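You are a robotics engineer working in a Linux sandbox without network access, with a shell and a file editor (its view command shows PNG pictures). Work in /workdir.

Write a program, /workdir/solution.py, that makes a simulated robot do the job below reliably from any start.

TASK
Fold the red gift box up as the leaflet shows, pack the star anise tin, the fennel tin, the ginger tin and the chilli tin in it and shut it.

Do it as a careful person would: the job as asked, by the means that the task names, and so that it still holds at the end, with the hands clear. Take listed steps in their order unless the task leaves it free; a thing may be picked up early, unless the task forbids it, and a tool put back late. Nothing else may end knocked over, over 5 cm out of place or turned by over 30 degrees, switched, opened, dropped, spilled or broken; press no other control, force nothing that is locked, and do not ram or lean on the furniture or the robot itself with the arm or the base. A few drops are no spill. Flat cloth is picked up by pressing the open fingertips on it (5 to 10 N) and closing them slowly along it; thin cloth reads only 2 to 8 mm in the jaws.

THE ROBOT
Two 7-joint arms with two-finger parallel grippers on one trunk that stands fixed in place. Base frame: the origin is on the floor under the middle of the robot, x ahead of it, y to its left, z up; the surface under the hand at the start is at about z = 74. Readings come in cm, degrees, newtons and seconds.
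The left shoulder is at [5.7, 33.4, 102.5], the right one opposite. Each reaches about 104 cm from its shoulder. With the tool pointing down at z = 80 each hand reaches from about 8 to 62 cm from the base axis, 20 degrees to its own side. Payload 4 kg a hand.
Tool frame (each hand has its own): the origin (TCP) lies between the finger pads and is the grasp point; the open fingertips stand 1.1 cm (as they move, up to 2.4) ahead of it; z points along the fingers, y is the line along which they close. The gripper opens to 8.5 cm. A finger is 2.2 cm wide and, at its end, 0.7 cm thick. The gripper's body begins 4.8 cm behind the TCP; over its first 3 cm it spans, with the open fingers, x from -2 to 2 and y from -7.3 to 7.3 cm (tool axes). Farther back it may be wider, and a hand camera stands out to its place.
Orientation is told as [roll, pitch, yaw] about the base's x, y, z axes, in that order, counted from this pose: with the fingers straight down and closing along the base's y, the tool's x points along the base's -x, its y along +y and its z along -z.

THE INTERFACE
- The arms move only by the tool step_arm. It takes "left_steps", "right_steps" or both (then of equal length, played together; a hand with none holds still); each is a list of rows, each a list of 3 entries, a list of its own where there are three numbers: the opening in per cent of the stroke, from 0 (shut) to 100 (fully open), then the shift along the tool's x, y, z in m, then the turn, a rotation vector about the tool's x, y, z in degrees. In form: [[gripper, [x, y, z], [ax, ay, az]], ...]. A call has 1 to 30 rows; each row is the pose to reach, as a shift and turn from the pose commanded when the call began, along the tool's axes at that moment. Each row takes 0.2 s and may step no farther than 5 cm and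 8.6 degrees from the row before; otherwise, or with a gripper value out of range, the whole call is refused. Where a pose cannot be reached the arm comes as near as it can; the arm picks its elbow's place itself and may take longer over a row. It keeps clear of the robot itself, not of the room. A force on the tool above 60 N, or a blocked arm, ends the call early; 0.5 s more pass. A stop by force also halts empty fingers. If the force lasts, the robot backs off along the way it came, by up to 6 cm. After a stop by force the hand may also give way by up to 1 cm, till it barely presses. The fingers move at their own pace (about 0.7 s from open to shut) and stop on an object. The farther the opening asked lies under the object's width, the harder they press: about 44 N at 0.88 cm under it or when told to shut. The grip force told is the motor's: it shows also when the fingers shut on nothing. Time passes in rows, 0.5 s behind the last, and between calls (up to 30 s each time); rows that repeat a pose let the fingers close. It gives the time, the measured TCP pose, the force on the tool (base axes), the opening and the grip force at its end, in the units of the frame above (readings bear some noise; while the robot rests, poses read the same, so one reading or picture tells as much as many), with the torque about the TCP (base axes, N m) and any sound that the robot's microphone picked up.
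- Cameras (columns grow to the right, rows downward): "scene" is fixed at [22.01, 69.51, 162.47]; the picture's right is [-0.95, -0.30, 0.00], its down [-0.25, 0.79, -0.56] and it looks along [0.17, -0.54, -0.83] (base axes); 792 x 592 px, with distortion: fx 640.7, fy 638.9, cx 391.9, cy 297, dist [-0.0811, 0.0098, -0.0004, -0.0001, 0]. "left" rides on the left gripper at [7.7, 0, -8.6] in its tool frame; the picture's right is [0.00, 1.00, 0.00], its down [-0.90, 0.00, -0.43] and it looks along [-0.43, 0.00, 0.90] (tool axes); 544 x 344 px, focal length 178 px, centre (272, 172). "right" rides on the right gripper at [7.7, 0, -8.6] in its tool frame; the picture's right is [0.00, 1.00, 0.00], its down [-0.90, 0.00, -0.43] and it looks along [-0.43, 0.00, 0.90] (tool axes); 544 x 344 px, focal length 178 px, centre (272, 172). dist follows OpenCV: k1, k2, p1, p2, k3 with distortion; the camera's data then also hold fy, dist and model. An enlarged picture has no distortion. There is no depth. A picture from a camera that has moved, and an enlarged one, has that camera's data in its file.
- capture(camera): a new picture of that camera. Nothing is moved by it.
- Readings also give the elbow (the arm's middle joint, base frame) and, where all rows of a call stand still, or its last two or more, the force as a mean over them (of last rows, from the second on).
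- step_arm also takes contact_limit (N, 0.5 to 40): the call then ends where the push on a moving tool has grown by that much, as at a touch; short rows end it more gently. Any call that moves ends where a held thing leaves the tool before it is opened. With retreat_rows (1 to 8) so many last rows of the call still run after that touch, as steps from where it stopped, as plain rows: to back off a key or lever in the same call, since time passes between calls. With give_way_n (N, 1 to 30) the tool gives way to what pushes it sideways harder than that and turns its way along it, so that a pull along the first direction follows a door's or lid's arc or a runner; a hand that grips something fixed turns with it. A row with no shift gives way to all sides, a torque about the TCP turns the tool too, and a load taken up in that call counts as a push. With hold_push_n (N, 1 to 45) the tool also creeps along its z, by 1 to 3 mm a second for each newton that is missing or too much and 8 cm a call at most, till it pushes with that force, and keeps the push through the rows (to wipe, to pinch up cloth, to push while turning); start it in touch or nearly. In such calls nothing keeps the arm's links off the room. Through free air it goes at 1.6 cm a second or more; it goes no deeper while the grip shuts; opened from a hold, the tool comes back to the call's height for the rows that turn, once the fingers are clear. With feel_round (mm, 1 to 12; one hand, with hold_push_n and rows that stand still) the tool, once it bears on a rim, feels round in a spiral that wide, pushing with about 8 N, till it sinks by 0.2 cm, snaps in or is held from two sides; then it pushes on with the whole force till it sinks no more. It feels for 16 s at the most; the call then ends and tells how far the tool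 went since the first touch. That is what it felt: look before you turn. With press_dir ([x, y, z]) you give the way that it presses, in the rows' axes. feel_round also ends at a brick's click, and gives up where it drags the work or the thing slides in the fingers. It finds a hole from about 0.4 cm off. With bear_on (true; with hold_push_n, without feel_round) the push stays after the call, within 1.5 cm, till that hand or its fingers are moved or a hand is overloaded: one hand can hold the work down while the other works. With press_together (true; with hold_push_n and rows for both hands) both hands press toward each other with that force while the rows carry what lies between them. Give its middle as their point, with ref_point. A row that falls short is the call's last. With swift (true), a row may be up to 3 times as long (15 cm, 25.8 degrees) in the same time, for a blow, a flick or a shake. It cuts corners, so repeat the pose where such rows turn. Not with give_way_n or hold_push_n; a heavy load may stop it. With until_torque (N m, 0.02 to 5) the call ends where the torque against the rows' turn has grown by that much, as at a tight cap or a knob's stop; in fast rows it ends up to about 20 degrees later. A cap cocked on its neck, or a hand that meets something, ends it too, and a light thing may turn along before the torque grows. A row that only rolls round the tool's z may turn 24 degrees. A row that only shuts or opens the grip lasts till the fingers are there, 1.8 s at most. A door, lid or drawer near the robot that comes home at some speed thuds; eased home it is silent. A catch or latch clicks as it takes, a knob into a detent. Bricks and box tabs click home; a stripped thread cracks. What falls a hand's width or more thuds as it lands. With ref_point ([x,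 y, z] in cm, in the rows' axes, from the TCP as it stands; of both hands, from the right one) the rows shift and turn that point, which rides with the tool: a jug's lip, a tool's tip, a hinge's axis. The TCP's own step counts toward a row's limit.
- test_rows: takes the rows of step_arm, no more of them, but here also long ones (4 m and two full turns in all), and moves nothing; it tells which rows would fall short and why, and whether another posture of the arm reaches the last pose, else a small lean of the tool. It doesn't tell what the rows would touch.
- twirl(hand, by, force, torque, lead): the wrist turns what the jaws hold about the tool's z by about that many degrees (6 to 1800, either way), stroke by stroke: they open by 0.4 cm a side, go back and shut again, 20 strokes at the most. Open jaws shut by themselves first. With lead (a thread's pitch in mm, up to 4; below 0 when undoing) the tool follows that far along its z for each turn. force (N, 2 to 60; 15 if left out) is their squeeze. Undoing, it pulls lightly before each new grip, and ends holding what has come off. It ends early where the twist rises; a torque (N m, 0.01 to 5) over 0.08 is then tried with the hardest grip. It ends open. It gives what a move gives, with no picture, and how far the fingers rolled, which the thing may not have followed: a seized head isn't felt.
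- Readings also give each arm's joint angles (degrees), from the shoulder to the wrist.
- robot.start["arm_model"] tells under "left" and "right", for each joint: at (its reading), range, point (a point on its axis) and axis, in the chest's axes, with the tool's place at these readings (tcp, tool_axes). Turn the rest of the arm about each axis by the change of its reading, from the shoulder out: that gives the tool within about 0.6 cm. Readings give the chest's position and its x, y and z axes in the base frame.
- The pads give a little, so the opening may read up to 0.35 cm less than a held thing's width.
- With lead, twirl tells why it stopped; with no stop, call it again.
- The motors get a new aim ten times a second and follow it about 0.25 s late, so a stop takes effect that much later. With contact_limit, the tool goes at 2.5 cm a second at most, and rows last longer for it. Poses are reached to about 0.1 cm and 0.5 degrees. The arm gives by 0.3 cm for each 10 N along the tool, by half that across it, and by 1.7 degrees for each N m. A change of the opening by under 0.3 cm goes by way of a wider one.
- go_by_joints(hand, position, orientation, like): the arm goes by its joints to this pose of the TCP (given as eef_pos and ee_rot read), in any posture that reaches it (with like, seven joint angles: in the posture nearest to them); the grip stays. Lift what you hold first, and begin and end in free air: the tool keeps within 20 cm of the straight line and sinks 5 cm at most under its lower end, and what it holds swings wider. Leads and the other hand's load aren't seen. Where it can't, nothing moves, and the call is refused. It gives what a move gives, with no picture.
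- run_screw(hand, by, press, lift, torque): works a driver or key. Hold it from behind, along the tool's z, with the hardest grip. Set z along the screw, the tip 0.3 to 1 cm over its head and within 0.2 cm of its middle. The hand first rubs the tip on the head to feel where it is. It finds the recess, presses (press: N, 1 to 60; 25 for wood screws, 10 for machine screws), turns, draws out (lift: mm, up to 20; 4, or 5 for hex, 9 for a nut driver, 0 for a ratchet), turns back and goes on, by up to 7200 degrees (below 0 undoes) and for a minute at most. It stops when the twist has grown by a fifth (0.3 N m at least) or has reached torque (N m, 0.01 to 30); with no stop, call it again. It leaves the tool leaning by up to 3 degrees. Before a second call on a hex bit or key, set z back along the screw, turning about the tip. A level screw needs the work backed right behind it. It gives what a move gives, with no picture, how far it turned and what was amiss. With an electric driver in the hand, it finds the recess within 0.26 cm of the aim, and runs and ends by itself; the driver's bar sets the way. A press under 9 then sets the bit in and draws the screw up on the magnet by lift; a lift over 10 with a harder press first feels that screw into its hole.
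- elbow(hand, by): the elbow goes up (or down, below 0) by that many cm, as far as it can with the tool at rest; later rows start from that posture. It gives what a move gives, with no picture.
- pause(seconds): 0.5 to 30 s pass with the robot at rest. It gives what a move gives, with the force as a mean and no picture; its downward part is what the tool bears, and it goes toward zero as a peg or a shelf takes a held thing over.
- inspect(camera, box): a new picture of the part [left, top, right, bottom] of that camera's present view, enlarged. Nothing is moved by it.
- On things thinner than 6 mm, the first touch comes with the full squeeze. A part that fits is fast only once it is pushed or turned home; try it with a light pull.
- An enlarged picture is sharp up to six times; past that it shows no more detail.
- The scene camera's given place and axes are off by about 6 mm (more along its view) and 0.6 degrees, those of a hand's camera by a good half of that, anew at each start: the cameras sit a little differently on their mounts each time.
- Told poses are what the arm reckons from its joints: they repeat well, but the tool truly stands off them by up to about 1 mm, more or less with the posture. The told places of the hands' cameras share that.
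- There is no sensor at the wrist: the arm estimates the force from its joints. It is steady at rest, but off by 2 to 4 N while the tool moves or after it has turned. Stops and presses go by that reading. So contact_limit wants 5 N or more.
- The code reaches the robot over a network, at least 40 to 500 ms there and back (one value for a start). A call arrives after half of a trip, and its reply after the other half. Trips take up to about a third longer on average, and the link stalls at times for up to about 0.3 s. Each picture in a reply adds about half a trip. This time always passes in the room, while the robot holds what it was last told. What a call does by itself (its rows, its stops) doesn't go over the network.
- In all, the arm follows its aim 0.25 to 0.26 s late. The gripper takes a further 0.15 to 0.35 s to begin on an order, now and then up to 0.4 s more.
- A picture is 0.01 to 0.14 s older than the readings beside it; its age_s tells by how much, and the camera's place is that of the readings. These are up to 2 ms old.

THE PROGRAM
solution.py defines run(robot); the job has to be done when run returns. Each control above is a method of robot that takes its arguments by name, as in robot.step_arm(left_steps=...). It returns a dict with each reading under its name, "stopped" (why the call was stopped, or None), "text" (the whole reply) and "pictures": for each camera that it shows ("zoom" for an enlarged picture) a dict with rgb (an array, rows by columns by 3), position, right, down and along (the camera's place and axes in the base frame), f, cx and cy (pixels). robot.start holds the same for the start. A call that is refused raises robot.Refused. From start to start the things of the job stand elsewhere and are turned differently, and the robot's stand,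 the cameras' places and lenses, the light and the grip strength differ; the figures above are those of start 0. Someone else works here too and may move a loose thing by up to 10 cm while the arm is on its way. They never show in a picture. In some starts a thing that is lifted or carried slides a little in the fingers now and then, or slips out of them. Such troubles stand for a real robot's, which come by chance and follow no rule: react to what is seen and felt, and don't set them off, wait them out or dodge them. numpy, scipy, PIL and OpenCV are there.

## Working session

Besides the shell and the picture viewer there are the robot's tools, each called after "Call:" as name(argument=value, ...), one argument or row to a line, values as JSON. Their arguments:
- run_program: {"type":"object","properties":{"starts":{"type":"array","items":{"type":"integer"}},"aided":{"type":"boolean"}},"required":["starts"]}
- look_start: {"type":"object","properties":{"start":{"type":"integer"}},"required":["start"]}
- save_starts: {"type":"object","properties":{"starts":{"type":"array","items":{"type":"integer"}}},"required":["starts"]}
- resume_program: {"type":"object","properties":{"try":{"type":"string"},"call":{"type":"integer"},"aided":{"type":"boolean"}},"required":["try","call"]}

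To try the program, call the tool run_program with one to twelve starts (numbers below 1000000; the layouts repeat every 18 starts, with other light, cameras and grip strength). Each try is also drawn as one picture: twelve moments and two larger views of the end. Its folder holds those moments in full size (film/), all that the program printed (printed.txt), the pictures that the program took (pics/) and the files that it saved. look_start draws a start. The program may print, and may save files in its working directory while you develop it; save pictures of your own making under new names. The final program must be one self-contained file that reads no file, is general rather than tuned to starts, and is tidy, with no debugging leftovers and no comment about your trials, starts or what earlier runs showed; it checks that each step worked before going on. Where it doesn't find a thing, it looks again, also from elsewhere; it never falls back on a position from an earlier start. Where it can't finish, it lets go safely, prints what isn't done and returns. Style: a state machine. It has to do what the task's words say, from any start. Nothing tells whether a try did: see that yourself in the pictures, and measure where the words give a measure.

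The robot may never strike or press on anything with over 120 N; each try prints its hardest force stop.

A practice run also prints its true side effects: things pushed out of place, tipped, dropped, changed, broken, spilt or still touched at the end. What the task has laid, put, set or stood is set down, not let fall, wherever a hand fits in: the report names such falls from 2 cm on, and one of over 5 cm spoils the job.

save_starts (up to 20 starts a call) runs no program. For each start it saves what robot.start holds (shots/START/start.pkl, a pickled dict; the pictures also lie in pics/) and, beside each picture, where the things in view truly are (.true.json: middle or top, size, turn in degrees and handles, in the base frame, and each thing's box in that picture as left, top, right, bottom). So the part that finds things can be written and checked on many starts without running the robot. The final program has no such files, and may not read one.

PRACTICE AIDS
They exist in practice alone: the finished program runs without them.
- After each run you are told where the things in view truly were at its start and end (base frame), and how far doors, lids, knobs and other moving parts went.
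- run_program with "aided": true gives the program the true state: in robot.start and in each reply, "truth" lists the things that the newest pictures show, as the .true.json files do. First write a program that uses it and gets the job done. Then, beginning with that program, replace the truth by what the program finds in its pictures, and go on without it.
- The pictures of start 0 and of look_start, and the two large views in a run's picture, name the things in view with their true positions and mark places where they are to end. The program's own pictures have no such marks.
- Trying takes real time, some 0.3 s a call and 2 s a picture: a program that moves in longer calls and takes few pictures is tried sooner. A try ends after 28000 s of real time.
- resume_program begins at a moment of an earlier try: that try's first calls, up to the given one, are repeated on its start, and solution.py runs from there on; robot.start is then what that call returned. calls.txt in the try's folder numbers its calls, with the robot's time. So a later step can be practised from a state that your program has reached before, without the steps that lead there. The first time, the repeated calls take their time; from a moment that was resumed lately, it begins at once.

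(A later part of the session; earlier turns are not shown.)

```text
truly, at the start (base frame, cm): red gift box middle [43.6, 14.6, 74.1], turned -124.0 degrees; star anise tin middle [42.5, -41.2, 76.0], turned -163.0 degrees; red gift box inside top [44.0, 14.4, 74.3], turned -124.0 degrees; fennel tin middle [47.9, -35.5, 76.0], turned -138.0 degrees; ginger tin middle [36.8, -35.8, 76.0], turned -113.0 degrees; chilli tin middle [42.2, -30.1, 76.0], turned -88.0 degrees; red gift box right outer wall middle [36.2, 3.5, 74.1], turned to 0.0 degrees (shut 90.0, open 0.0); red gift box right wall top middle [34.3, 0.7, 74.1], turned to 0.0 degrees (shut 90.0, open 0.0); red gift box right inner wall middle [32.4, -2.1, 74.1], turned to 0.0 degrees (shut 90.0, open 0.0); red gift box right back ear middle [44.1, -1.0, 74.1], turned to 0.0 degrees (shut 90.0, open 0.0); red gift box right front ear middle [29.0, 9.1, 74.1], turned to -0.0 degrees (shut 90.0, open 0.0); spice tray middle [42.3, -35.7, 74.6], turned -133.0 degrees; red gift box back wall middle [51.3, 9.5, 74.1], turned to -0.0 degrees (shut 90.0, open 0.0); red gift box front wall middle [36.0, 19.7, 74.1], turned to 0.0 degrees (shut 90.0, open 0.0); red gift box right lid wing middle [52.5, -5.1, 74.1], turned to 0.0 degrees (shut 90.0, open 0.0); red gift box lid middle [58.8, 4.5, 74.1], turned to -0.0 degrees (shut 90.0, open 0.0)
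truly, at the end (base frame, cm): red gift box middle [44.4, 16.2, 74.1], turned -92.0 degrees; red gift box right wall top middle [44.1, 6.1, 80.3], turned to 89.6 degrees (shut 90.0, open 0.0); red gift box left wall top middle [44.7, 26.2, 80.2], turned to 92.2 degrees (shut 90.0, open 0.0); red gift box right lid wing middle [44.1, 7.0, 77.8], turned to 92.2 degrees (shut 90.0, open 0.0); red gift box right outer wall middle [44.1, 5.8, 77.2], turned to 89.5 degrees (shut 90.0, open 0.0); red gift box right front ear middle [40.6, 6.3, 77.2], turned to 89.5 degrees (shut 90.0, open 0.0); red gift box left front ear middle [41.2, 26.3, 77.2], turned to 89.5 degrees (shut 90.0, open 0.0); red gift box left lid wing middle [44.7, 25.4, 77.8], turned to 89.7 degrees (shut 90.0, open 0.0); red gift box left outer wall middle [44.7, 26.5, 77.2], turned to 89.6 degrees (shut 90.0, open 0.0); red gift box left inner wall middle [44.7, 25.8, 77.2], turned to 87.1 degrees (shut 90.0, open 0.0); red gift box lid middle [44.4, 16.2, 80.1], turned to 90.6 degrees (shut 90.0, open 0.0); red gift box tuck flap middle [38.5, 16.3, 77.2], turned to 88.9 degrees (shut 90.0, open 0.0); red gift box front wall middle [38.1, 16.3, 77.2], turned to 87.2 degrees (shut 90.0, open 0.0); red gift box back wall middle [50.5, 16.0, 77.2], turned to 91.2 degrees (shut 90.0, open 0.0); spice tray middle [42.3, -35.7, 74.6], turned -133.0 degrees
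truly, parts that move: red gift box right outer wall turns from 90 (shut) to 0 (open) degrees: 0 at the start, -0.3 to 90.5 on the way, 89.5 at the end; red gift box right wall top turns from 90 (shut) to 0 (open) degrees: 0 at the start, -0.6 to 98.1 on the way, 89.6 at the end; red gift box right inner wall turns from 90 (shut) to 0 (open) degrees: 0 at the start, 0 to 111.1 on the way, 89.7 at the end; red gift box right back ear turns from 90 (shut) to 0 (open) degrees: 0 at the start, -5.5 to 156.7 on the way, 89.6 at the end; red gift box right front ear turns from 90 (shut) to 0 (open) degrees: -0 at the start, -75.3 to 151.7 on the way, 89.5 at the end; red gift box back wall turns from 90 (shut) to 0 (open) degrees: -0 at the start, -0.1 to 91.2 on the way, 91.2 at the end; red gift box front wall turns from 90 (shut) to 0 (open) degrees: 0 at the start, 0 to 161.5 on the way, 87.2 at the end; red gift box right lid wing turns from 90 (shut) to 0 (open) degrees: 0 at the start, -0.3 to 164 on the way, 92.2 at the end
The box is folded, packed and shut.

start 114: the program ran to its end; ended at 1305 s after 441 calls; force stops 0; side effects: none; picture: runs/067_start114/film.png
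truly, at the start (base frame, cm): red gift box middle [31.2, 26.7, 74.1], turned -91.0 degrees; star anise tin middle [42.8, -4.3, 76.0], turned -35.0 degrees; red gift box inside top [31.6, 26.7, 74.3], turned -91.0 degrees; fennel tin middle [35.0, -3.7, 76.0], turned -10.0 degrees; ginger tin middle [42.2, -12.1, 76.0], turned 15.0 degrees; chilli tin middle [34.4, -11.4, 76.0], turned 40.0 degrees; spice tray middle [38.6, -7.9, 74.6], turned -5.0 degrees; red gift box right inner wall middle [31.0, 6.6, 74.1], turned to 0.0 degrees (shut 90.0, open 0.0); red gift box right back ear middle [40.1, 13.9, 74.1], turned to 0.0 degrees (shut 90.0, open 0.0); red gift box right lid wing middle [49.4, 15.0, 74.1], turned to 0.0 degrees (shut 90.0, open 0.0); red gift box right wall top middle [31.0, 9.9, 74.1], turned to 0.0 degrees (shut 90.0, open 0.0); red gift box lid middle [49.4, 26.5, 74.1], turned to -0.0 degrees (shut 90.0, open 0.0); red gift box back wall middle [40.4, 26.6, 74.1], turned to -0.0 degrees (shut 90.0, open 0.0); red gift box right outer wall middle [31.0, 13.3, 74.1], turned to 0.0 degrees (shut 90.0, open 0.0); red t-shirt middle [63.8, -28.2, 78.8], its own corners (two of the hem, then the upper outer ends) [[73.2, -27.4, 74.7], [62.8, -30.1, 74.6], [71.9, -15.3, 75.6], [70.7, -34.2, 74.5]], the middle of its top edge [52.8, -25.0, 74.9], 12% lying open; red gift box left lid wing middle [49.6, 38.0, 74.1], turned to 0.0 degrees (shut 90.0, open 0.0)
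truly, at the end (base frame, cm): red gift box middle [44.3, 16.2, 74.1], turned -91.0 degrees; red gift box right wall top middle [44.0, 6.2, 80.2], turned to 91.6 degrees (shut 90.0, open 0.0); red gift box left wall top middle [44.5, 26.2, 80.2], turned to 92.5 degrees (shut 90.0, open 0.0); red gift box right outer wall middle [44.0, 5.9, 77.2], turned to 89.5 degrees (shut 90.0, open 0.0); red gift box right front ear middle [40.5, 6.3, 77.2], turned to 89.5 degrees (shut 90.0, open 0.0); red gift box right lid wing middle [44.0, 7.1, 77.8], turned to 92.9 degrees (shut 90.0, open 0.0); red gift box left front ear middle [41.0, 26.3, 77.2], turned to 89.5 degrees (shut 90.0, open 0.0); red gift box left lid wing middle [44.5, 25.4, 77.8], turned to 89.9 degrees (shut 90.0, open 0.0); red gift box left outer wall middle [44.5, 26.6, 77.2], turned to 89.6 degrees (shut 90.0, open 0.0); red gift box left inner wall middle [44.5, 25.9, 77.2], turned to 86.8 degrees (shut 90.0, open 0.0); spice tray middle [38.6, -7.9, 74.6], turned -5.0 degrees; red gift box lid middle [44.3, 16.2, 80.0], turned to 90.9 degrees (shut 90.0, open 0.0); red gift box front wall middle [38.0, 16.4, 77.2], turned to 87.8 degrees (shut 90.0, open 0.0); red gift box tuck flap middle [38.4, 16.4, 77.1], turned to 88.6 degrees (shut 90.0, open 0.0); red gift box back wall middle [50.3, 16.1, 77.2], turned to 91.2 degrees (shut 90.0, open 0.0); red t-shirt middle [63.8, -28.2, 78.8], its own corners (two of the hem, then the upper outer ends) [[73.2, -27.4, 74.7], [62.8, -30.1, 74.6], [71.9, -15.3, 75.6], [70.7, -34.2, 74.5]], the middle of its top edge [52.8, -25.0, 74.9], 12% lying open
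truly, parts that move: red gift box right inner wall turns from 90 (shut) to 0 (open) degrees: 0 at the start, 0 to 111.4 on the way, 87.7 at the end; red gift box right back ear turns from 90 (shut) to 0 (open) degrees: 0 at the start, -4.8 to 156.1 on the way, 89.6 at the end; red gift box right lid wing turns from 90 (shut) to 0 (open) degrees: 0 at the start, -1.6 to 163.6 on the way, 92.9 at the end; red gift box right wall top turns from 90 (shut) to 0 (open) degrees: 0 at the start, -0.7 to 98.2 on the way, 91.6 at the end; red gift box lid turns from 90 (shut) to 0 (open) degrees: -0 at the start, -40.9 to 90.9 on the way, 90.9 at the end; red gift box back wall turns from 90 (shut) to 0 (open) degrees: -0 at the start, -0.1 to 91.3 on the way, 91.2 at the end; red gift box right outer wall turns from 90 (shut) to 0 (open) degrees: 0 at the start, -1.1 to 90.5 on the way, 89.5 at the end; red gift box left lid wing turns from 90 (shut) to 0 (open) degrees: 0 at the start, 0 to 164.5 on the way, 89.9 at the end
The box is folded, packed and shut.

start 116: the program ran to its end; ended at 1306 s after 474 calls; force stops 0; side effects: none; picture: runs/067_start116/film.png
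truly, at the start (base frame, cm): red gift box middle [49.9, 16.7, 74.1], turned 27.0 degrees; star anise tin middle [38.6, -21.4, 76.0], turned 22.0 degrees; red gift box inside top [49.7, 17.1, 74.3], turned 27.0 degrees; fennel tin middle [33.8, -27.5, 76.0], turned 47.0 degrees; ginger tin middle [44.7, -26.2, 76.0], turned 72.0 degrees; chilli tin middle [39.9, -32.3, 76.0], turned 97.0 degrees; red gift box front wall middle [54.0, 8.5, 74.1], turned to 0.0 degrees (shut 90.0, open 0.0); red gift box back wall middle [45.7, 24.9, 74.1], turned to -0.0 degrees (shut 90.0, open 0.0); red gift box right outer wall middle [61.9, 22.8, 74.1], turned to 0.0 degrees (shut 90.0, open 0.0); red gift box right front ear middle [65.3, 14.4, 74.1], turned to -0.0 degrees (shut 90.0, open 0.0); red gift box left outer wall middle [37.9, 10.7, 74.1], turned to 0.0 degrees (shut 90.0, open 0.0); red gift box left front ear middle [42.6, 2.9, 74.1], turned to -0.0 degrees (shut 90.0, open 0.0); red gift box right wall top middle [64.9, 24.3, 74.1], turned to 0.0 degrees (shut 90.0, open 0.0); red gift box right back ear middle [57.2, 30.5, 74.1], turned to 0.0 degrees (shut 90.0, open 0.0); red gift box left wall top middle [34.9, 9.2, 74.1], turned to 0.0 degrees (shut 90.0, open 0.0); red gift box left back ear middle [34.4, 19.1, 74.1], turned to 0.0 degrees (shut 90.0, open 0.0)
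truly, at the end (base frame, cm): red gift box middle [44.0, 16.1, 74.1], turned -90.0 degrees; red gift box right wall top middle [43.9, 6.1, 80.2], turned to 90.9 degrees (shut 90.0, open 0.0); red gift box left wall top middle [44.1, 26.1, 80.2], turned to 92.9 degrees (shut 90.0, open 0.0); red gift box right lid wing middle [43.9, 6.9, 77.8], turned to 89.3 degrees (shut 90.0, open 0.0); red gift box right front ear middle [40.4, 6.1, 77.2], turned to 89.5 degrees (shut 90.0, open 0.0); red gift box right outer wall middle [43.9, 5.8, 77.2], turned to 89.5 degrees (shut 90.0, open 0.0); red gift box right inner wall middle [43.9, 6.5, 77.2], turned to 88.4 degrees (shut 90.0, open 0.0); red gift box left lid wing middle [44.1, 25.3, 77.8], turned to 91.0 degrees (shut 90.0, open 0.0); red gift box left outer wall middle [44.1, 26.5, 77.2], turned to 89.5 degrees (shut 90.0, open 0.0); red gift box left inner wall middle [44.1, 25.7, 77.2], turned to 86.4 degrees (shut 90.0, open 0.0); red gift box left front ear middle [35.3, 27.3, 76.9], turned to -65.0 degrees (shut 90.0, open 0.0); red gift box lid middle [44.0, 16.1, 80.0], turned to 90.9 degrees (shut 90.0, open 0.0); red gift box front wall middle [37.7, 16.1, 77.2], turned to 87.1 degrees (shut 90.0, open 0.0); red gift box tuck flap middle [38.1, 16.1, 77.1], turned to 88.7 degrees (shut 90.0, open 0.0); red gift box back wall middle [50.1, 16.1, 77.2], turned to 91.3 degrees (shut 90.0, open 0.0); spice tray middle [39.3, -26.9, 74.6], turned 52.0 degrees
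truly, parts that move: red gift box front wall turns from 90 (shut) to 0 (open) degrees: 0 at the start, 0 to 161.1 on the way, 87.1 at the end; red gift box back wall turns from 90 (shut) to 0 (open) degrees: -0 at the start, -0.1 to 91.3 on the way, 91.3 at the end; red gift box right outer wall turns from 90 (shut) to 0 (open) degrees: 0 at the start, -0.1 to 90.5 on the way, 89.5 at the end; red gift box right front ear turns from 90 (shut) to 0 (open) degrees: -0 at the start, -74 to 156.1 on the way, 89.5 at the end; red gift box left outer wall turns from 90 (shut) to 0 (open) degrees: 0 at the start, -0.1 to 90.5 on the way, 89.5 at the end; red gift box left front ear turns from 90 (shut) to 0 (open) degrees: -0 at the start, -74 to -0 on the way, -65 at the end; red gift box right wall top turns from 90 (shut) to 0 (open) degrees: 0 at the start, -0.6 to 98.2 on the way, 90.9 at the end; red gift box right back ear turns from 90 (shut) to 0 (open) degrees: 0 at the start, -5.1 to 156.3 on the way, 89.6 at the end
The box is folded, packed and shut.

start 125: the program ran to its end; ended at 1164 s after 441 calls; force stops 0; side effects: none; picture: runs/067_start125/film.png
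truly, at the start (base frame, cm): red gift box middle [37.4, 14.2, 74.1], turned -114.0 degrees; star anise tin middle [39.3, -26.7, 76.0], turned 7.0 degrees; red gift box inside top [37.7, 14.1, 74.3], turned -114.0 degrees; fennel tin middle [33.0, -31.4, 76.0], turned 32.0 degrees; ginger tin middle [43.9, -32.9, 76.0], turned 57.0 degrees; chilli tin middle [37.7, -37.6, 76.0], turned 82.0 degrees; red gift box right back ear middle [40.6, -1.1, 74.1], turned to 0.0 degrees (shut 90.0, open 0.0); red gift box right lid wing middle [49.6, -3.6, 74.1], turned to 0.0 degrees (shut 90.0, open 0.0); red gift box back wall middle [45.8, 10.5, 74.1], turned to -0.0 degrees (shut 90.0, open 0.0); red gift box lid middle [54.1, 6.9, 74.1], turned to 0.0 degrees (shut 90.0, open 0.0); red gift box right outer wall middle [32.0, 2.0, 74.1], turned to 0.0 degrees (shut 90.0, open 0.0); red gift box right wall top middle [30.6, -1.1, 74.1], turned to 0.0 degrees (shut 90.0, open 0.0); red gift box tuck flap middle [62.0, 3.4, 74.1], turned to -0.0 degrees (shut 90.0, open 0.0); red t-shirt middle [68.8, -38.2, 78.8], its own corners (two of the hem, then the upper outer ends) [[78.2, -37.4, 74.7], [67.8, -40.1, 74.6], [76.9, -25.3, 75.6], [75.7, -44.2, 74.5]], the middle of its top edge [57.8, -35.0, 74.9], 12% lying open; red gift box right inner wall middle [29.3, -4.2, 74.1], turned to 0.0 degrees (shut 90.0, open 0.0); spice tray middle [38.5, -32.1, 74.6], turned 37.0 degrees
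truly, at the end (base frame, cm): red gift box middle [44.0, 16.2, 74.1], turned -90.0 degrees; red gift box right wall top middle [44.0, 6.2, 80.2], turned to 91.4 degrees (shut 90.0, open 0.0); red gift box left wall top middle [44.0, 26.3, 80.2], turned to 92.1 degrees (shut 90.0, open 0.0); red gift box right lid wing middle [44.0, 7.0, 77.8], turned to 90.0 degrees (shut 90.0, open 0.0); red gift box right front ear middle [40.4, 6.2, 77.2], turned to 89.5 degrees (shut 90.0, open 0.0); red gift box right outer wall middle [44.0, 5.9, 77.2], turned to 89.5 degrees (shut 90.0, open 0.0); red gift box right inner wall middle [44.0, 6.6, 77.2], turned to 88.0 degrees (shut 90.0, open 0.0); red gift box left lid wing middle [44.0, 25.5, 77.8], turned to 89.0 degrees (shut 90.0, open 0.0); red gift box left front ear middle [40.4, 26.3, 77.2], turned to 89.5 degrees (shut 90.0, open 0.0); red gift box left outer wall middle [44.0, 26.6, 77.2], turned to 89.6 degrees (shut 90.0, open 0.0); red gift box left inner wall middle [44.0, 25.9, 77.2], turned to 87.2 degrees (shut 90.0, open 0.0); red gift box lid middle [44.0, 16.2, 80.1], turned to 90.3 degrees (shut 90.0, open 0.0); red gift box tuck flap middle [38.1, 16.3, 77.2], turned to 89.2 degrees (shut 90.0, open 0.0); red gift box front wall middle [37.7, 16.3, 77.2], turned to 86.3 degrees (shut 90.0, open 0.0); red gift box back wall middle [50.1, 16.2, 77.2], turned to 91.2 degrees (shut 90.0, open 0.0); spice tray middle [38.5, -32.1, 74.6], turned 37.0 degrees
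truly, parts that move: red gift box right back ear turns from 90 (shut) to 0 (open) degrees: 0 at the start, -5.2 to 155 on the way, 89.6 at the end; red gift box right lid wing turns from 90 (shut) to 0 (open) degrees: 0 at the start, -1.3 to 163.9 on the way, 90 at the end; red gift box back wall turns from 90 (shut) to 0 (open) degrees: -0 at the start, -0.1 to 91.2 on the way, 91.2 at the end; red gift box lid turns from 90 (shut) to 0 (open) degrees: 0 at the start, -41.5 to 90.3 on the way, 90.3 at the end; red gift box right outer wall turns from 90 (shut) to 0 (open) degrees: 0 at the start, -0.2 to 91 on the way, 89.5 at the end; red gift box right wall top turns from 90 (shut) to 0 (open) degrees: 0 at the start, -0.7 to 97.9 on the way, 91.4 at the end; red gift box tuck flap turns from 90 (shut) to 0 (open) degrees: -0 at the start, -0.1 to 110.2 on the way, 89.2 at the end; red gift box right inner wall turns from 90 (shut) to 0 (open) degrees: 0 at the start, 0 to 112.1 on the way, 88 at the end
The box is folded, packed and shut.
```

View /workdir/runs/067_start111/film.png

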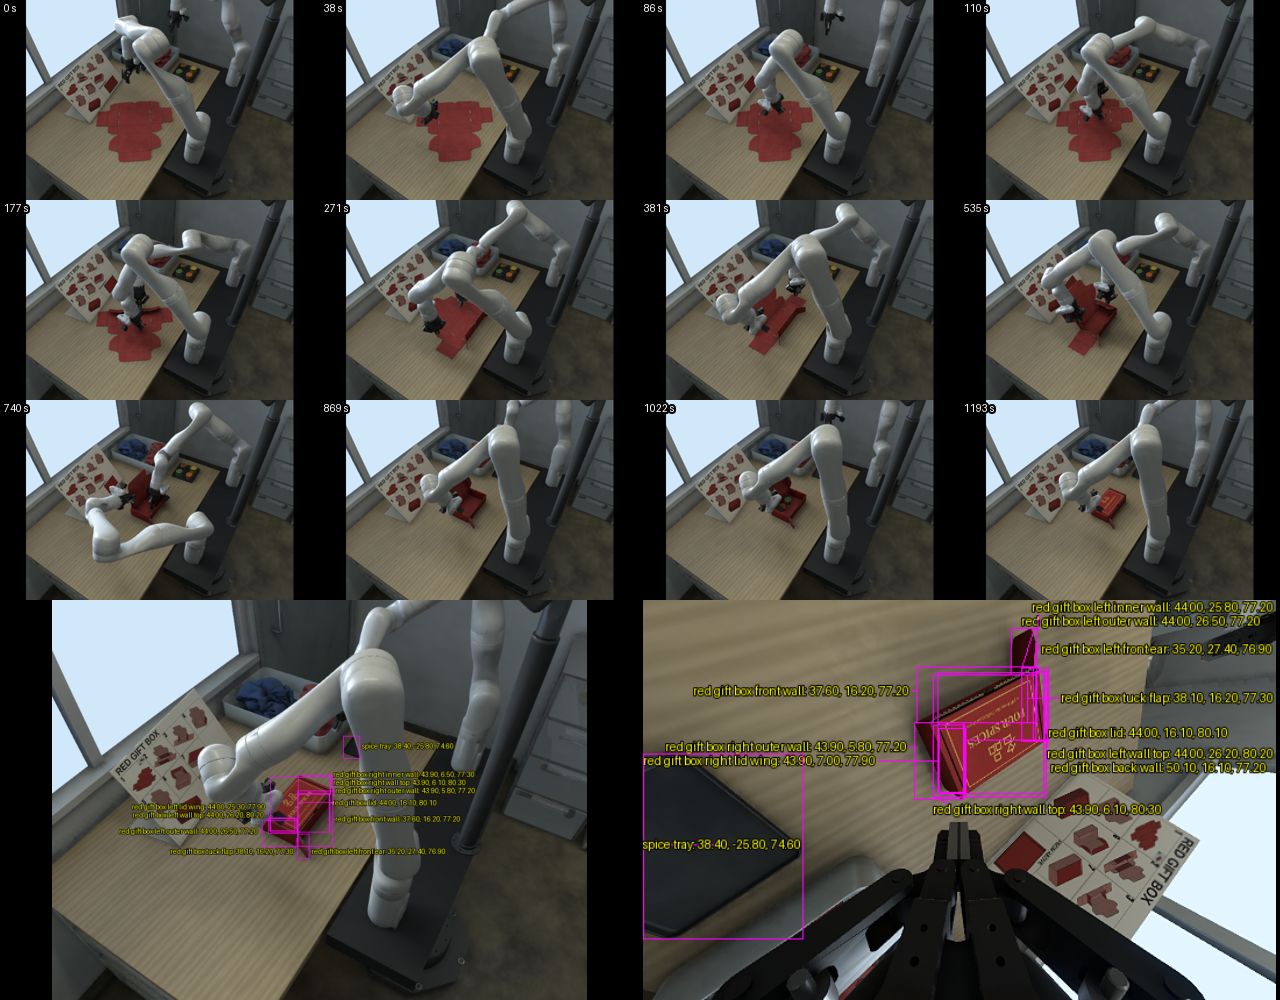

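```bash
cd /workdir && sed -n 30,260p src/3_eyes.py
```

```text
    def project(self, points):
        """The pixel positions and depths of points in the room."""
        place, axes = self.camera()
        local = (points - place) @ axes
        return self.centre + self.focal * local[..., :2] / np.maximum(local[..., 2:], 0.1), local[..., 2]

    def unblocked(self, centres, radii):
        """1 where no part of a hand stands in the picture, else 0."""
        height, width = self.red.shape
        place, axes = self.camera()
        margin = 0.65 if self.mount.any() else 1.1
        pixels = np.stack(np.meshgrid(np.arange(2, width, 4), np.arange(2, height, 4)), -1)
        rays = np.dstack([pixels - self.centre, np.full(pixels.shape[:2], self.focal)])
        rays /= np.linalg.norm(rays, axis=2, keepdims=True)
        local = (centres - place) @ axes
        tangent = (local ** 2).sum(1) - (radii + margin) ** 2
        hit = (rays @ local[tangent > 0].T > np.sqrt(tangent[tangent > 0])).any(2)
        return cv2.resize((~hit).astype(np.float32), (width, height), interpolation=cv2.INTER_NEAREST)

    def faces(self, frames):
        """For each panel, +1 if the camera sees its inner face, else -1."""
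        place = self.camera()[0]
        return {name: 1 if (place - shift) @ axes[:, 2] > CARD / 2 else -1
                for name, (axes, shift) in frames.items()}

    def draw(self, box, stride=1):
        """What each pixel would show: the background, a cut edge or the face of a panel."""
        labels = np.zeros(self.red[::stride, ::stride].shape, np.uint8)
        nearness = np.zeros(labels.shape, np.float32)
        frames = box.frames()
        for label, (name, face) in enumerate(self.faces(frames).items(), FIRST_FACE):
            axes, shift = frames[name]
            outline = PANELS[name].outline + np.array([[face * UP], [-face * UP]]) * CARD / 2
            corners, depths = self.project(outline @ axes.T + shift)
            corners /= stride
            low = np.maximum(corners.min((0, 1)), 0).astype(int)
            high = np.minimum(corners.max((0, 1)) + 2, labels.shape[::-1]).astype(int)
            if depths.min() < 1 or (high <= low).any():
                continue
            patch = np.zeros((high - low)[::-1], np.uint8)
            fine = np.round((corners - low) * 16).astype(np.int32)
            cv2.fillConvexPoly(patch, cv2.convexHull(fine.reshape(-1, 2)), CUT_EDGE, shift=4)
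            cv2.fillPoly(patch, fine[:1], label, shift=4)
            plane = np.linalg.lstsq(np.c_[corners[0] - low, np.ones(len(depths[0]))],
                                    1 / depths[0], rcond=None)[0]
            near = np.add.outer(np.arange(len(patch)) * plane[1] + plane[2],
                                np.arange(len(patch.T)) * plane[0])
            near = near.clip(1 / depths[0].max(), 1 / depths[0].min())
            window = np.s_[low[1]:high[1], low[0]:high[0]]
            front = (patch > 0) & (near > nearness[window])
            np.copyto(labels[window], patch, where=front)
            np.copyto(nearness[window], near, where=front)
        return labels

    def misfit(self, box, stride=2):
        """Grows where red and model disagree, and where a face is unevenly shaded.

        Red beside the model counts less than red missing in it, as other things are red too.
        """
        clear = self.clear[::stride, ::stride] > 0
        labels = self.draw(box, stride)[clear]
        red = self.red[::stride, ::stride][clear]
        face = labels >= FIRST_FACE
        shade = np.log(self.rgb[::stride, ::stride, 1][clear][face])
        labels, weight = labels[face], red[face]
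        mean = np.bincount(labels, shade * weight) / (np.bincount(labels, weight) + 1e-6)
        return ((1 - weight).sum() + 0.55 * red[~face].sum()
                + weight @ np.minimum(np.abs(shade - mean[labels]), 0.4))

    def missing(self, box):
        """The number of pixels that should be red and are not, and of all that should be."""
        face = (self.draw(box) >= FIRST_FACE) * self.clear
        face = cv2.erode(face, np.ones((5, 5)))
        return np.array([(face * (self.red < 0.2)).sum(), face.sum()])

    def edges(self, box, reach):
        """Pairs points on the model's outlines with the nearby end of the red in the picture.

        Gives a function for the pixel distances of the pairs, and the number of points tried.
        """
        frames = box.frames()
        faces = np.array(list(self.faces(frames).values()))[RIM.panel, None]
        points = RIM.point + faces * UP * CARD / 2

        def pixels_of(frames, points, panel):
            axes, shifts = (np.array(part)[panel] for part in zip(*frames.values()))
            return self.project(np.einsum("nij,nj->ni", axes, points) + shifts)[0]

        pixels = pixels_of(frames, points, RIM.panel)
        along = pixels_of(frames, points + 0.05 * RIM.along, RIM.panel) - pixels
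        outward = faces * along[:, ::-1] * [-1, 1] / (np.linalg.norm(along, axis=1)[:, None] + 1e-9)
        steps = np.arange(-reach - 3, reach + 4.0)
        lines = pixels[:, None] + steps[:, None] * outward[:, None]
        labels = cv2.remap(self.draw(box), lines.astype(np.float32), None, cv2.INTER_NEAREST)
        tried = ((labels[:, reach + 1] == RIM.panel + FIRST_FACE) & (labels[:, reach + 5] < FIRST_FACE)
                 & (sample(self.clear, lines).min(1) > 0.99))

        rise = np.maximum(np.gradient(sample(self.paleness, lines), axis=1), 0)
        merit = rise * np.roll(sample(self.red, lines), 3, 1) * np.exp(-(steps / reach) ** 2)
        peak = merit[:, 3:-3].argmax(1)[:, None] + np.arange(1, 6)
        rise = np.take_along_axis(rise, peak, 1)
        found = tried & (merit[:, 3:-3].max(1) > 0.02) & (rise.sum(1) > 0.15)
        weights = rise[found] ** 2
        offsets = (weights * steps[peak[found]]).sum(1) / weights.sum(1)

        def distances(frames):
            moved = pixels_of(frames, points[found], RIM.panel[found]) - pixels[found]
            return (moved * outward[found]).sum(1) - offsets

        return distances, tried.sum()

    def from_above(self, image, grid):
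        """The image laid onto a level grid of points, and where that grid is in view."""
        pixels = self.project(grid)[0]
        return sample(image, pixels), sample(self.clear, pixels) > 0.99


def trace_rim():
    """Points along all panels' outlines, with their panel's number and the outline's direction."""
    entries = []
    for number, panel in enumerate(PANELS.values()):
        for a, b in zip(panel.outline, np.roll(panel.outline, -1, 0)):
            entries += [(number, point, unit(b - a))
                        for point in np.linspace(a, b, 1 + int(np.linalg.norm(b - a) / 0.35))[1:-1]]
    return namedtuple("Rim", "panel point along")(*map(np.array, zip(*entries)))


RIM = trace_rim()


def level_grid(low, high, z, pitch):
    x, y = np.meshgrid(*(np.arange(a, b, pitch) for a, b in zip(low, high)), indexing="ij")
    return np.dstack([x, y, np.full(x.shape, z)])


def find_blank(views):
    """The flat blank's rough pose, from its shape among the red patches on the table."""
    grid = level_grid((-20, -80), (110, 100), TABLE + CARD, 1)
    votes = sum((2 * red - 1) * seen for red, seen in (view.from_above(view.red, grid) for view in views))
    votes = np.clip(votes, -1, 1).astype(np.float32)
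    rated = []
    for yaw in range(-180, 180, 4):
        shape = np.zeros((73, 73), np.float32)
        for panel in PANELS.values():
            outline = (panel.outline @ turn(UP, yaw).T)[:, 1::-1] + 36
            cv2.fillPoly(shape, [np.round(outline).astype(np.int32)], 1)
        pattern = 2 * shape - cv2.dilate(shape, np.ones((7, 7)))
        score = cv2.filter2D(votes, -1, pattern / np.abs(pattern).sum())
        x, y, _ = grid.reshape(-1, 3)[score.argmax()]
        rated.append((score.max(), x, y, yaw))
    score, *place = max(rated)
    return Box.flat(*place) if score > 0.5 else None


def scan(views, box, ranges):
    """Try out values for one quantity after the other and keep what fits the pictures best."""
    def misfit(guess):
        return sum(view.misfit(guess) for view in views)

    least = misfit(box)
    for name, changes in ranges:
        start = box
        for change in changes:
            guess = start.but({name: start[name] + change})
            if name in PLACE or -60 < guess[name] < FOLD_LIMITS.get(name, 135):
                value = misfit(guess)
                if value < least - 8:
                    least, box = value, guess
    return least, box


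def refine(views, box, spreads, mounts=(), reaches=(9, 6, 4, 3, 3)):
    """Fit the outlines to the pictures; also gives the share of them that was found in place.

    Spreads tell how far each quantity may be off. The mounts listed are corrected as well.
    """
    names = list(spreads)
    spread = np.r_[[spreads[name] for name in names], [0.3, 0.3, 0.4, 0.4, 0.4, 0.4] * len(mounts)]
    prior = np.r_[[box[name] for name in names], np.zeros(6 * len(mounts))]
    values = np.concatenate([prior[:len(names)], *mounts])

    def adopt(values):
        for mount, part in zip(mounts, values[len(names):].reshape(-1, 6)):
            mount[:] = part
        return box.but(dict(zip(names, values)))

    def distances(values, matches):
        frames = adopt(values).frames()
        return np.concatenate([match(frames) for match in matches])

    for reach in reaches:
        matches, tried = zip(*(view.edges(adopt(values), reach) for view in views))
        error = distances(values, matches)
        slope = np.stack([distances(values + step, matches) - error
                          for step in np.eye(len(values)) * 0.01], 1) / 0.01
        change = np.zeros(len(values))
        for scale in (reach, reach / 2, reach / 4, reach / 4):
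            weighted = slope.T * 0.1 / (1 + ((error + slope @ change) / scale) ** 2)
            change = np.linalg.solve(weighted @ slope + np.diag(spread ** -2),
                                     (prior - values) / spread ** 2 - weighted @ error)
        values = values + change
    share = (np.abs(distances(values, matches)) < 1.5).sum() / max(sum(tried), 50)
    return adopt(values), share


def match_print(views, box):
    """The angle of a nearly shut lid at which both cameras see its print in the same place."""
    grid = level_grid((-8.5, 14), (8.5, 23.5), 0, 0.1)
    rated = []
    for angle in np.arange(55, 97, 0.5):
        axes, shift = box.but({"back": 90, "lid": angle}).frames()["lid"]
        prints, seen = zip(*(view.from_above(view.paleness, grid @ axes.T + shift) for view in views))
        seen = np.all(seen, 0)
        rated.append((np.corrcoef(np.array(prints)[:, seen])[0, 1] if seen.mean() > 0.3 else 0, angle))
    likeness, angle = max(rated)
    return angle if likeness > 0.5 else None


class Chart:
    """A view laid onto a level grid, in which outlines can be looked for."""

    PITCH = 0.15

    def __init__(self, view, grid):
        rgb, seen = view.from_above(view.rgb, grid)
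        self.seen = cv2.erode(seen.astype(np.float32), np.ones((5, 5)), borderValue=0)
        self.colour = cv2.blur(rgb, (17, 17))
        dx, dy = (cv2.Sobel(np.log(rgb + 15), -1, *order) / 8 for order in ((0, 1), (1, 0)))
        xx, xy, yy = (cv2.GaussianBlur((a * b).sum(2), (0, 0), 0.8)
                      for a, b in ((dx, dx), (dx, dy), (dy, dy)))
```

```bash
cd /workdir && cat src/4_work.py
```

```text
# ------------------------------------------- keeping track of the workplace

FACING = -90.0       # the yaw at which the front wall faces the robot
WORK_AREA = np.array([58, -12, TABLE])


def side_hinges(side):
    return [f"{side} {name}" for name in ("outer", "top", "inner", "front ear", "back ear")]


class Bench:
    """What is known of the box and the tins, and the looks and moves that all steps share."""

    def __init__(self, robot):
        self.robot = robot
        self.hands = Hands(robot)
        self.mounts = {hand: np.zeros(6) for hand in HANDS}
        self.box = None
        self.expected = {}      # what the present step is meant to change in the box
        self.locked = set()     # the side walls whose tabs are home
        self.loose_tins = []    # the tins seen outside the box
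        self.boxed_tins = []    # the tins seen in it
        self.packed = {}        # the slot of each tin that was set down in the box
        self.tray_spots = []    # where the tins stood at first
        self.doubted = None     # the box as it was known when it last seemed to be gone
        self.far_limit = None   # the table is known to be free up to this x

    def things(self, but=None):
        """Balls round the box and the tins."""
        things = [self.box, *self.loose_tins, *self.boxed_tins]
        dots = np.vstack([np.zeros((0, 3))] + [thing.dots() for thing in things if thing and thing is not but])
        return dots, np.full(len(dots), 0.2)

    def travel(self, hand, pose, later=None, carrying=False):
        self.hands.travel(hand, pose, self.things(), later, carrying)

    def view(self, hand, points=None):
        """A new picture from a hand, enlarged round the points if some are given."""
        pose = self.hands.measured(hand)
        if points is None:
            picture = self.robot.capture(camera=hand)["pictures"][hand]
        else:
            x, y, z = ((points - pose.place) @ pose.axes - CAMERA_PLACE).T
            depth = np.maximum(0.9 * z - 0.43 * x, 1)
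            pixels = (178 * np.array([y, -0.9 * x - 0.43 * z]) / depth).T + (272, 172)
            low = np.clip(pixels.min(0) - 14, 0, (480, 300))
            high = np.clip(pixels.max(0) + 14, low + 40, (544, 344))
            picture = self.robot.inspect(
                camera=hand, box=[int(value) for value in (*low, *high)])["pictures"]["zoom"]
        return View(picture, self.mounts[hand], join(*(self.hands.measured(each).balls() for each in HANDS)))

    def station(self, hand, box, roll=0):
        """The pose beside the box from which a hand looks at it."""
        out = -SIGN[hand] * V
        axes = leaning(out - 0.3 * U, 31, turn(UP, SIGN[hand] * (roll - 7) - 15) @ -U)
        return Pose(np.array([np.clip(box["x"] - 3, 36, 44), box["y"], TABLE + 25]) + 19 * out, axes, 0.0)

    def stand_back(self, roll=0):
        """Take the hands to their stations, the one that reaches farther out first if it can."""
        order = sorted(HANDS, key=lambda each: -self.hands.aim[each].place @ (U + UP))
        try:
            self.travel(order[0], self.station(order[0], self.box, roll))
            order.pop(0)
        except Trouble as trouble:
            print(f"The {order[0]} hand waits for the other one: {trouble}")
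        for hand in reversed(order):
            self.travel(hand, self.station(hand, self.box, roll))
        for hand in HANDS:
            self.hands.raise_elbow(hand)

    def overview(self, hand, x, y):
        """A picture from high over a place on the table."""
        self.travel(hand, Pose(np.array([x, y, TABLE + 32]), leaning(-U, 4, -U - SIGN[hand] * V / 2), 0.0))
        self.hands.raise_elbow(hand)
        return self.view(hand)

    def survey(self):
        """Find the blank, and measure on it how the cameras sit on their mounts."""
        self.box = None
        for x, y in ((42, 36), (50, 44), (36, 26)):
            views = [self.overview("left", x, y), self.overview("right", x, -0.8 * y)]
            box = find_blank(views)
            if box:
                break
        require(box, "the blank is not to be seen")
        self.box = box
        for roll in (170, 85, 0):
            self.stand_back(roll)
            views += [self.view(hand, box.dots()) for hand in HANDS]
        self.box, share = refine(views, box, {"x": 3, "y": 3, "yaw": 6, "z": 0.03},
                                 list(self.mounts.values()), (12, 9, 6, 4, 3, 3))
        require(share > 0.75 and all(self.agrees([view], self.box) for view in views),
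                "the pictures of the blank do not agree")
        for _ in self.tin_searches():
            if len(self.loose_tins) >= len(TIN_COLOURS):
                break
        require(self.loose_tins, "no tin is to be seen")
        self.tray_spots = [tin.middle for tin in self.loose_tins]
        self.far_limit = self.box.dots()[:, 0].max() - 2

    def tin_searches(self):
        """Look for the loose tins from one place after the other, yielding each picture."""
        for place in (("right", 42, -28), ("right", 42, -8), ("right", 36, -42), ("left", 42, 30)):
            view = self.overview(*place)
            self.note_tins([view], WORK_AREA, 45)
            yield view

    def note_tins(self, views, middle, reach):
        """Bring the list of loose tins up to date for a square round a place."""
        def in_sight(tin):
            return (np.abs(tin.middle - middle)[:2].max() < reach
                    and any(view.from_above(view.red, tin.dots()[None])[1].all() for view in views))

        found = [tin for tin in find_tins(views, middle, reach) if not self.in_box(tin)]
        self.loose_tins = found + [tin for tin in self.loose_tins if not in_sight(tin)
                                   and all(tin.distance(other.middle) > 4 for other in found)]

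    def in_box(self, tin):
        return (np.abs(self.box.local(tin.middle)[:2]) < (EAR_HINGE, HALF_DEPTH)).all()

    def on_slot(self, tin, slot, within=1.2):
        return tin.distance(self.box.point((*slot, 0))) < within

    def agrees(self, views, box):
        """Whether red is seen where the model has it; tins and print cover some of the card."""
        missing, total = sum(view.missing(box) for view in views)
        return missing <= total * (0.25 if len(self.locked) == 2 else 0.025) + 60

    def fit(self, views, widely):
        """The box that fits the pictures best, and whether it fits them well."""
        fixed = [name for side in self.locked for name in side_hinges(side)]
        changed = [name for name in HINGES if name not in fixed and (widely or name in self.expected)]
        near = [(name, (-2, -1.2, -0.6, 0.6, 1.2, 2)) for name in PLACE]
        far = [(name, range(-12, 13)) for name in "xyxy"] + [("yaw", range(-36, 37, 3))]
        coarse = [(name, range(-133, 134, 7)) for name in changed]
        fine = [(name, range(-12, 13, 3)) for name in changed]

        def finish(guess):
            box = scan(views, guess, coarse + fine)[1]
            folded = [name for name in HINGES if name not in fixed and abs(box[name]) > 2]
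            box, share = refine(views, box, {"x": 2, "y": 2, "yaw": 5, **dict.fromkeys(folded + changed, 6)})
            return sum(view.misfit(box, 1) for view in views), box, share

        guesses = [self.box.but(self.expected), self.box][:1 + bool(self.expected)]
        shifted = min((scan(views, guess, far * 2 + coarse + near + fine if widely else near)
                       for guess in guesses), key=first_item)[1]
        _, box, share = min(map(finish, [shifted, guesses[0]][:1 + (shifted != guesses[0])]), key=first_item)
        if box["lid"] > 60:
            box = box.but({"back": 90, "lid": match_print(views, box) or box["back"] + box["lid"] - 90})
        return box, share > 0.5 and self.agrees(views, box)

    def look(self):
        """Step back and measure the box; if that fails, search wider and from other angles."""
        for roll, widely in ((0, False), (0, True), (60, True), (170, True)):
            self.stand_back(roll)
            dots = None if widely else np.vstack([self.box.dots(), self.box.but(self.expected).dots()])
            views = [self.view(hand, dots) for hand in HANDS]
            box, good = self.fit(views, widely)
            if good:
                break
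        require(good, "the box cannot be made out")
        self.box, self.expected = box, {}
        if len(self.locked) == 2 and box["lid"] < 15:
            self.boxed_tins = [tin for tin in find_tins(views, box.origin, 10) if self.in_box(tin)]
            self.packed = {name: slot for name, slot in self.packed.items()
                           if any(self.on_slot(tin, slot) for tin in self.boxed_tins)}

    def approach(self, *moves):
        """Bring the hands to poses near the box and make sure that it is still in its place."""
        for move in moves:
            self.travel(*move)
        views = [self.view(hand) for hand in HANDS]
        box = refine(views, self.box, {"x": 0.5, "y": 0.5, "yaw": 2}, reaches=(8, 5, 3))[0]
        in_place = self.agrees(views, self.box) and box.distance(self.box) < 0.4
        confirmed = self.doubted and self.doubted.distance(self.box) < 0.25
        self.doubted = None if in_place or confirmed else self.box
        require(not self.doubted, "the box is no longer where it was")

    def hold(self, hand, pose, force, brace=None):
        """Hold the box down with the shut fingers, braced if need be against a sideways force."""
        hands = self.hands
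        hands.move(hand, pose.shifted(UP * 1.0), step=2)
        hands.press(hand, force, keep=True)
        for _ in range(0 if brace is None else 3):
            excess = (hands.force(hand) - self.box.axes @ brace) * (1, 1, 0)
            if np.linalg.norm(excess) > 3:
                hands.press(hand, force, keep=True, shifts=np.outer((0.3, 0.6, 1, 1, 1), excess * 0.04))
        height = hands.measured(hand).place[2] - pose.place[2]
        require(abs(height) < 1 and hands.force(hand)[2] > force / 2, "the box is not held")

    def pinch(self, hand, what):
        require(0.12 < self.hands.grip(hand, 0.0) < 0.6, f"the fingers missed {what}")

    def let_go(self):
        """Release what the fingers hold and draw the hands back from the box."""
        for hand in HANDS:
            try:
                pose = self.hands.measured(hand)
                if 0.1 < pose.opening < 7:
                    self.hands.grip(hand, pose.opening + 1.2)
                self.hands.resync(hand)
                if pose.tip()[2] < TABLE + 20:
                    lifted = self.hands.aim[hand].shifted(UP * 2.5)
                    self.hands.move(hand, lifted, lifted.backed(7).opened(max(lifted.opening, 1)), step=1.5)
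            except (Trouble, self.robot.Refused) as trouble:
                print(f"The {hand} hand could not draw back: {trouble}")
```

```bash
cd /workdir && cat dev/shim.py | cut -c1-200; echo ------; cat dev/refit.py | cut -c1-200; echo -----; cat dev/resume.py | cut -c1-200; head -c 1200 runs/067_start111/calls.txt; ls runs/067_start111
```

```text
# ===== dev shim =====
import pickle, builtins, time, traceback
np.set_printoptions(precision=2,suppress=True,linewidth=200)
_log=open('log.txt','w'); _rec=[]; _th={}; _J=[]; _n=[0]; STOP_AFTER=None; MAX_TROUBLE=9
def print(*a):
    builtins.print(*a,file=_log,flush=True)
    if str(a[0]).startswith(('Trying','Giving','The ')):
        builtins.print(str(a[0])[:150]); _rec.append({'trouble':a})
        if sum('trouble' in r for r in _rec)>MAX_TROUBLE: raise SystemExit
def _tn(k):
    return 'red gift box '+{'front':'front wall','back':'back wall','tuck':'tuck flap'}.get(k,k).replace('outer','outer wall').replace('inner','inner wall').replace(' top',' wall top').replace('wing',
def _ab(k): return ''.join(w[0] for w in k.split()) if ' ' in k else k[0].upper()
def _truth():
    t={k:_th[_tn(k)]['now'] for k in HINGES if _tn(k) in _th}
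    if 'red gift box' in _th:
        x=_th['red gift box']; t.update(x=x['centre'][0],y=x['centre'][1],yaw=x['yaw'])
        for k,o in(('back',0),('lid',0),('front',180),('left outer',90),('right outer',-90)):
            if _tn(k) in _th: a=_th[_tn(k)]['axis']; t['yaw']=x['yaw']+float(np.clip(wrap(np.degrees(np.arctan2(a[1],a[0]))-o-x['yaw']),-.5,.5)); break
    return t
def _ts(): return ' '.join(f"{k if k in PLACE else _ab(k)}={v:.{1 if k in PLACE else 0}f}" for k,v in _truth().items() if abs(v)>2 and not(_J and any(k in side_hinges(s) for s in _J[0].locked)))
def _tins(): return {k[:2]:(*x['centre'],x['tilt']) for k,x in _th.items() if k.endswith(' tin')}
class Spy:
    def __init__(s,r): s.r=r; s.start=r.start; s.Refused=r.Refused
    def __getattr__(s,name):
        def call(**k):
            r=getattr(s.r,name)(**k); _n[0]+=1; t=r.get('truth',[]); t=t['things'] if isinstance(t,dict) else t
            if name not in('capture','inspect'): _th.clear()
            _th.update({x['name']:x for x in t})
            if name in('step_arm','go_by_joints'):
                h=k.get('hand') or ('left' if 'left_steps' in k else 'right'); fs=[f for f in traceback.extract_stack() if f.name not in('call','send','play','move','travel','grip','raise_elbow')][-1]
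                print('  .',_n[0],name[0],h[0],fs.name,fs.lineno,'F',np.round(r[h+'_force']).astype(int),'w',r[h+'_grip_width'],r[h+'_grip_force'],_ts(),_tins() if 'tin' in fs.name else '','q',np.roun
                for l in r['text'].split('\n'):
                    if not l.startswith(('left_','right_','time_s','chest','stops so','hardest press')) and 'joints allow' not in l: print('  !',_n[0],fs.name,l[:200])
            return r
        return call
_view=Bench.view
def view(s,hand,points=None):
    v=_view(s,hand,points); v.meta=dict(hand=hand,n=_n[0],place=v.told_place,f=v.focal,poses=[tuple(s.hands.measured(h)) for h in HANDS]); return v
Bench.view=view
def _state(s): return dict(box=s.box and dict(s.box),expected=dict(s.expected),locked=set(s.locked),mounts={h:m.tolist() for h,m in s.mounts.items()},far_limit=s.far_limit and float(s.far_limit),packe
def _note(kind,views,**k): _rec.append(dict(kind=kind,n=_n[0],views=[v.meta for v in views],state=_state(_J[0]),truth=_truth(),tins=_tins(),**k))
_refine=refine
def refine(views,box,spreads,*a,**k):
    b,sh=_refine(views,box,spreads,*a,**k); t=_truth(); kind=traceback.extract_stack()[-2].name; _note(kind,views,got=dict(b)); m=sum(v.missing(b) for v in views)
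    print(' ',kind,_n[0],f'share {sh:.2f} miss {m[0]:.0f}/{m[1]:.0f} err',np.array([b[k]-t.get(k,np.nan) for k in PLACE]),' '.join(f'{_ab(k)}:{b[k]:.0f}/{t[k]:.0f}' for k in HINGES if k in t and abs(b
    return b,sh
_ft=find_tins
def find_tins(views,*a,**k):
    T=_ft(views,*a,**k); P=np.array(list(_tins().values())).reshape(-1,4); _note('tins',views,args=a)
    print('  tins',_n[0],len(T),cdist([t.middle[:2] for t in T],P[:,:2]).min(1) if len(P) and T else ''); return T
def run(robot,state=None,n0=0):
    if state: robot.start['arm_model']=state.pop('arm_model'); robot.start.update({'chest position':[0,0,102.47],'chest axes':np.eye(3)}); _n[0]=n0
    j=Job(Spy(robot)); _J.append(j); t0=time.time()
    if state:
        j.__dict__.update(state); j.box=Box(j.box); j.mounts={h:np.array(m) for h,m in j.mounts.items()}
        j.loose_tins,j.boxed_tins=([Tin(np.array(t[0]),UP if t[1][2] else np.array(t[1]),t[2]) for t in T] for T in(j.loose_tins,j.boxed_tins)); j.tray_spots=list(np.array(j.tray_spots))
        for h in HANDS:
            if j.hands.aim[h].opening<.1: j.hands.aim[h]=j.hands.aim[h].opened(0.)
    def wrapd(st,f):
        def g(*a):
            if st is not State.LOOK:
                print('STEP',st.name,*a,'call',_n[0],'t',j.hands.reading['time_s']); _rec.append(dict(kind='step',step=st.name,args=a,n=_n[0],state=_state(j)))
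                if st.name in (STOP_AFTER or '').split(): raise SystemExit
            f(*a)
        return g
    j.actions={st:wrapd(st,f) for st,f in j.actions.items()}
    try: j.run()
    except SystemExit: pass
    finally: print('END',_ts(),_tins(),'real',round(time.time()-t0),'cpu',round(time.process_time())); pickle.dump(_rec,open('rec.pkl','wb'))
------
run=sys.argv[1]; seen=set(); out=[]
for r in recs(run):
    if r.get('kind')=='finish' and r['n'] not in seen:
        seen.add(r['n']); j=job_of(r); b,good=j.fit(views_of(run,r),False); t=r['truth']
        fixed=[k for s in j.locked for k in side_hinges(s)]
        e=[f'{ab(k)}:{b[k]:.0f}/{t[k]:.0f}' for k in HINGES if k in t and k not in fixed and abs(b[k]-t[k])>4.5]+[f'{k}:{b[k]-t[k]:.2f}' for k,m in zip(PLACE,(.3,.3,1.2)) if k in t and abs(b[k]-t[k])>
        if e: out.append(f"{r['n']} "+' '.join(e))
print(run,'; '.join(out))
-----
"resume.py run call [extra python lines]: stub that resumes the state machine at a recorded step"
import sys,pickle
run,n=sys.argv[1],int(sys.argv[2])
r=[r for r in pickle.load(open(f'/workdir/runs/{run}/rec.pkl','rb')) if r.get('kind')=='step' and r['n']==n][0]
st=dict(r['state']); s=int(run.split('start')[1].split('_')[0])
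import os
st['arm_model']=pickle.load(open(f'/workdir/shots/{s if os.path.exists(f"/workdir/shots/{s}") else 0}/start.pkl','rb'))['arm_model']
print(f'_run=run\n_S={st!r}\ndef run(robot): _run(robot,_S,{n})'.replace('np.float64',''))
1 6.6 s step_arm
2 12.6 s step_arm
3 12.7 s capture
4 17.7 s step_arm
5 20.8 s go_by_joints
6 20.9 s capture
7 27.0 s step_arm
8 32.8 s step_arm
9 34.8 s go_by_joints
10 34.9 s inspect
11 35.0 s inspect
12 38.5 s step_arm
13 41.9 s step_arm
14 43.3 s go_by_joints
15 44.9 s go_by_joints
16 44.9 s inspect
17 45.0 s inspect
18 48.5 s step_arm
19 55.1 s step_arm
20 57.3 s step_arm
21 58.6 s go_by_joints
22 62.7 s go_by_joints
23 62.8 s inspect
24 62.9 s inspect
25 70.3 s step_arm
26 74.9 s step_arm
27 78.1 s go_by_joints
28 78.2 s capture
29 86.3 s step_arm
30 92.1 s step_arm
31 92.1 s capture
32 92.3 s capture
33 93.3 s step_arm
34 94.9 s step_arm
35 97.5 s step_arm
36 98.8 s step_arm
37 101.2 s step_arm
38 102.8 s step_arm
39 104.1 s step_arm
40 105.3 s step_arm
41 106.5 s step_arm
42 110.1 s step_arm
43 113.0 s step_arm
44 114.4 s step_arm
45 120.6 s step_arm
46 124.4 s step_arm
47 125.6 s step_arm
48 132.2 s step_arm
49 134.4 s step_arm
50 138.4 s step_arm
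51 143.7 s go_by_joints
52 143.8 s inspect
53 143.9 s inspect
54 152.8 s step_arm
55 160.2 s step_arm
56 162.4 s step_arm
57 162.5 s capture
58 162.6 s capture
59 163.7 s step_arm
60 165.3 s step_arm
61 167.8 s step_arm
62 170.4 calls.txt
film
film.png
pics
printed.txt
solution.py
```

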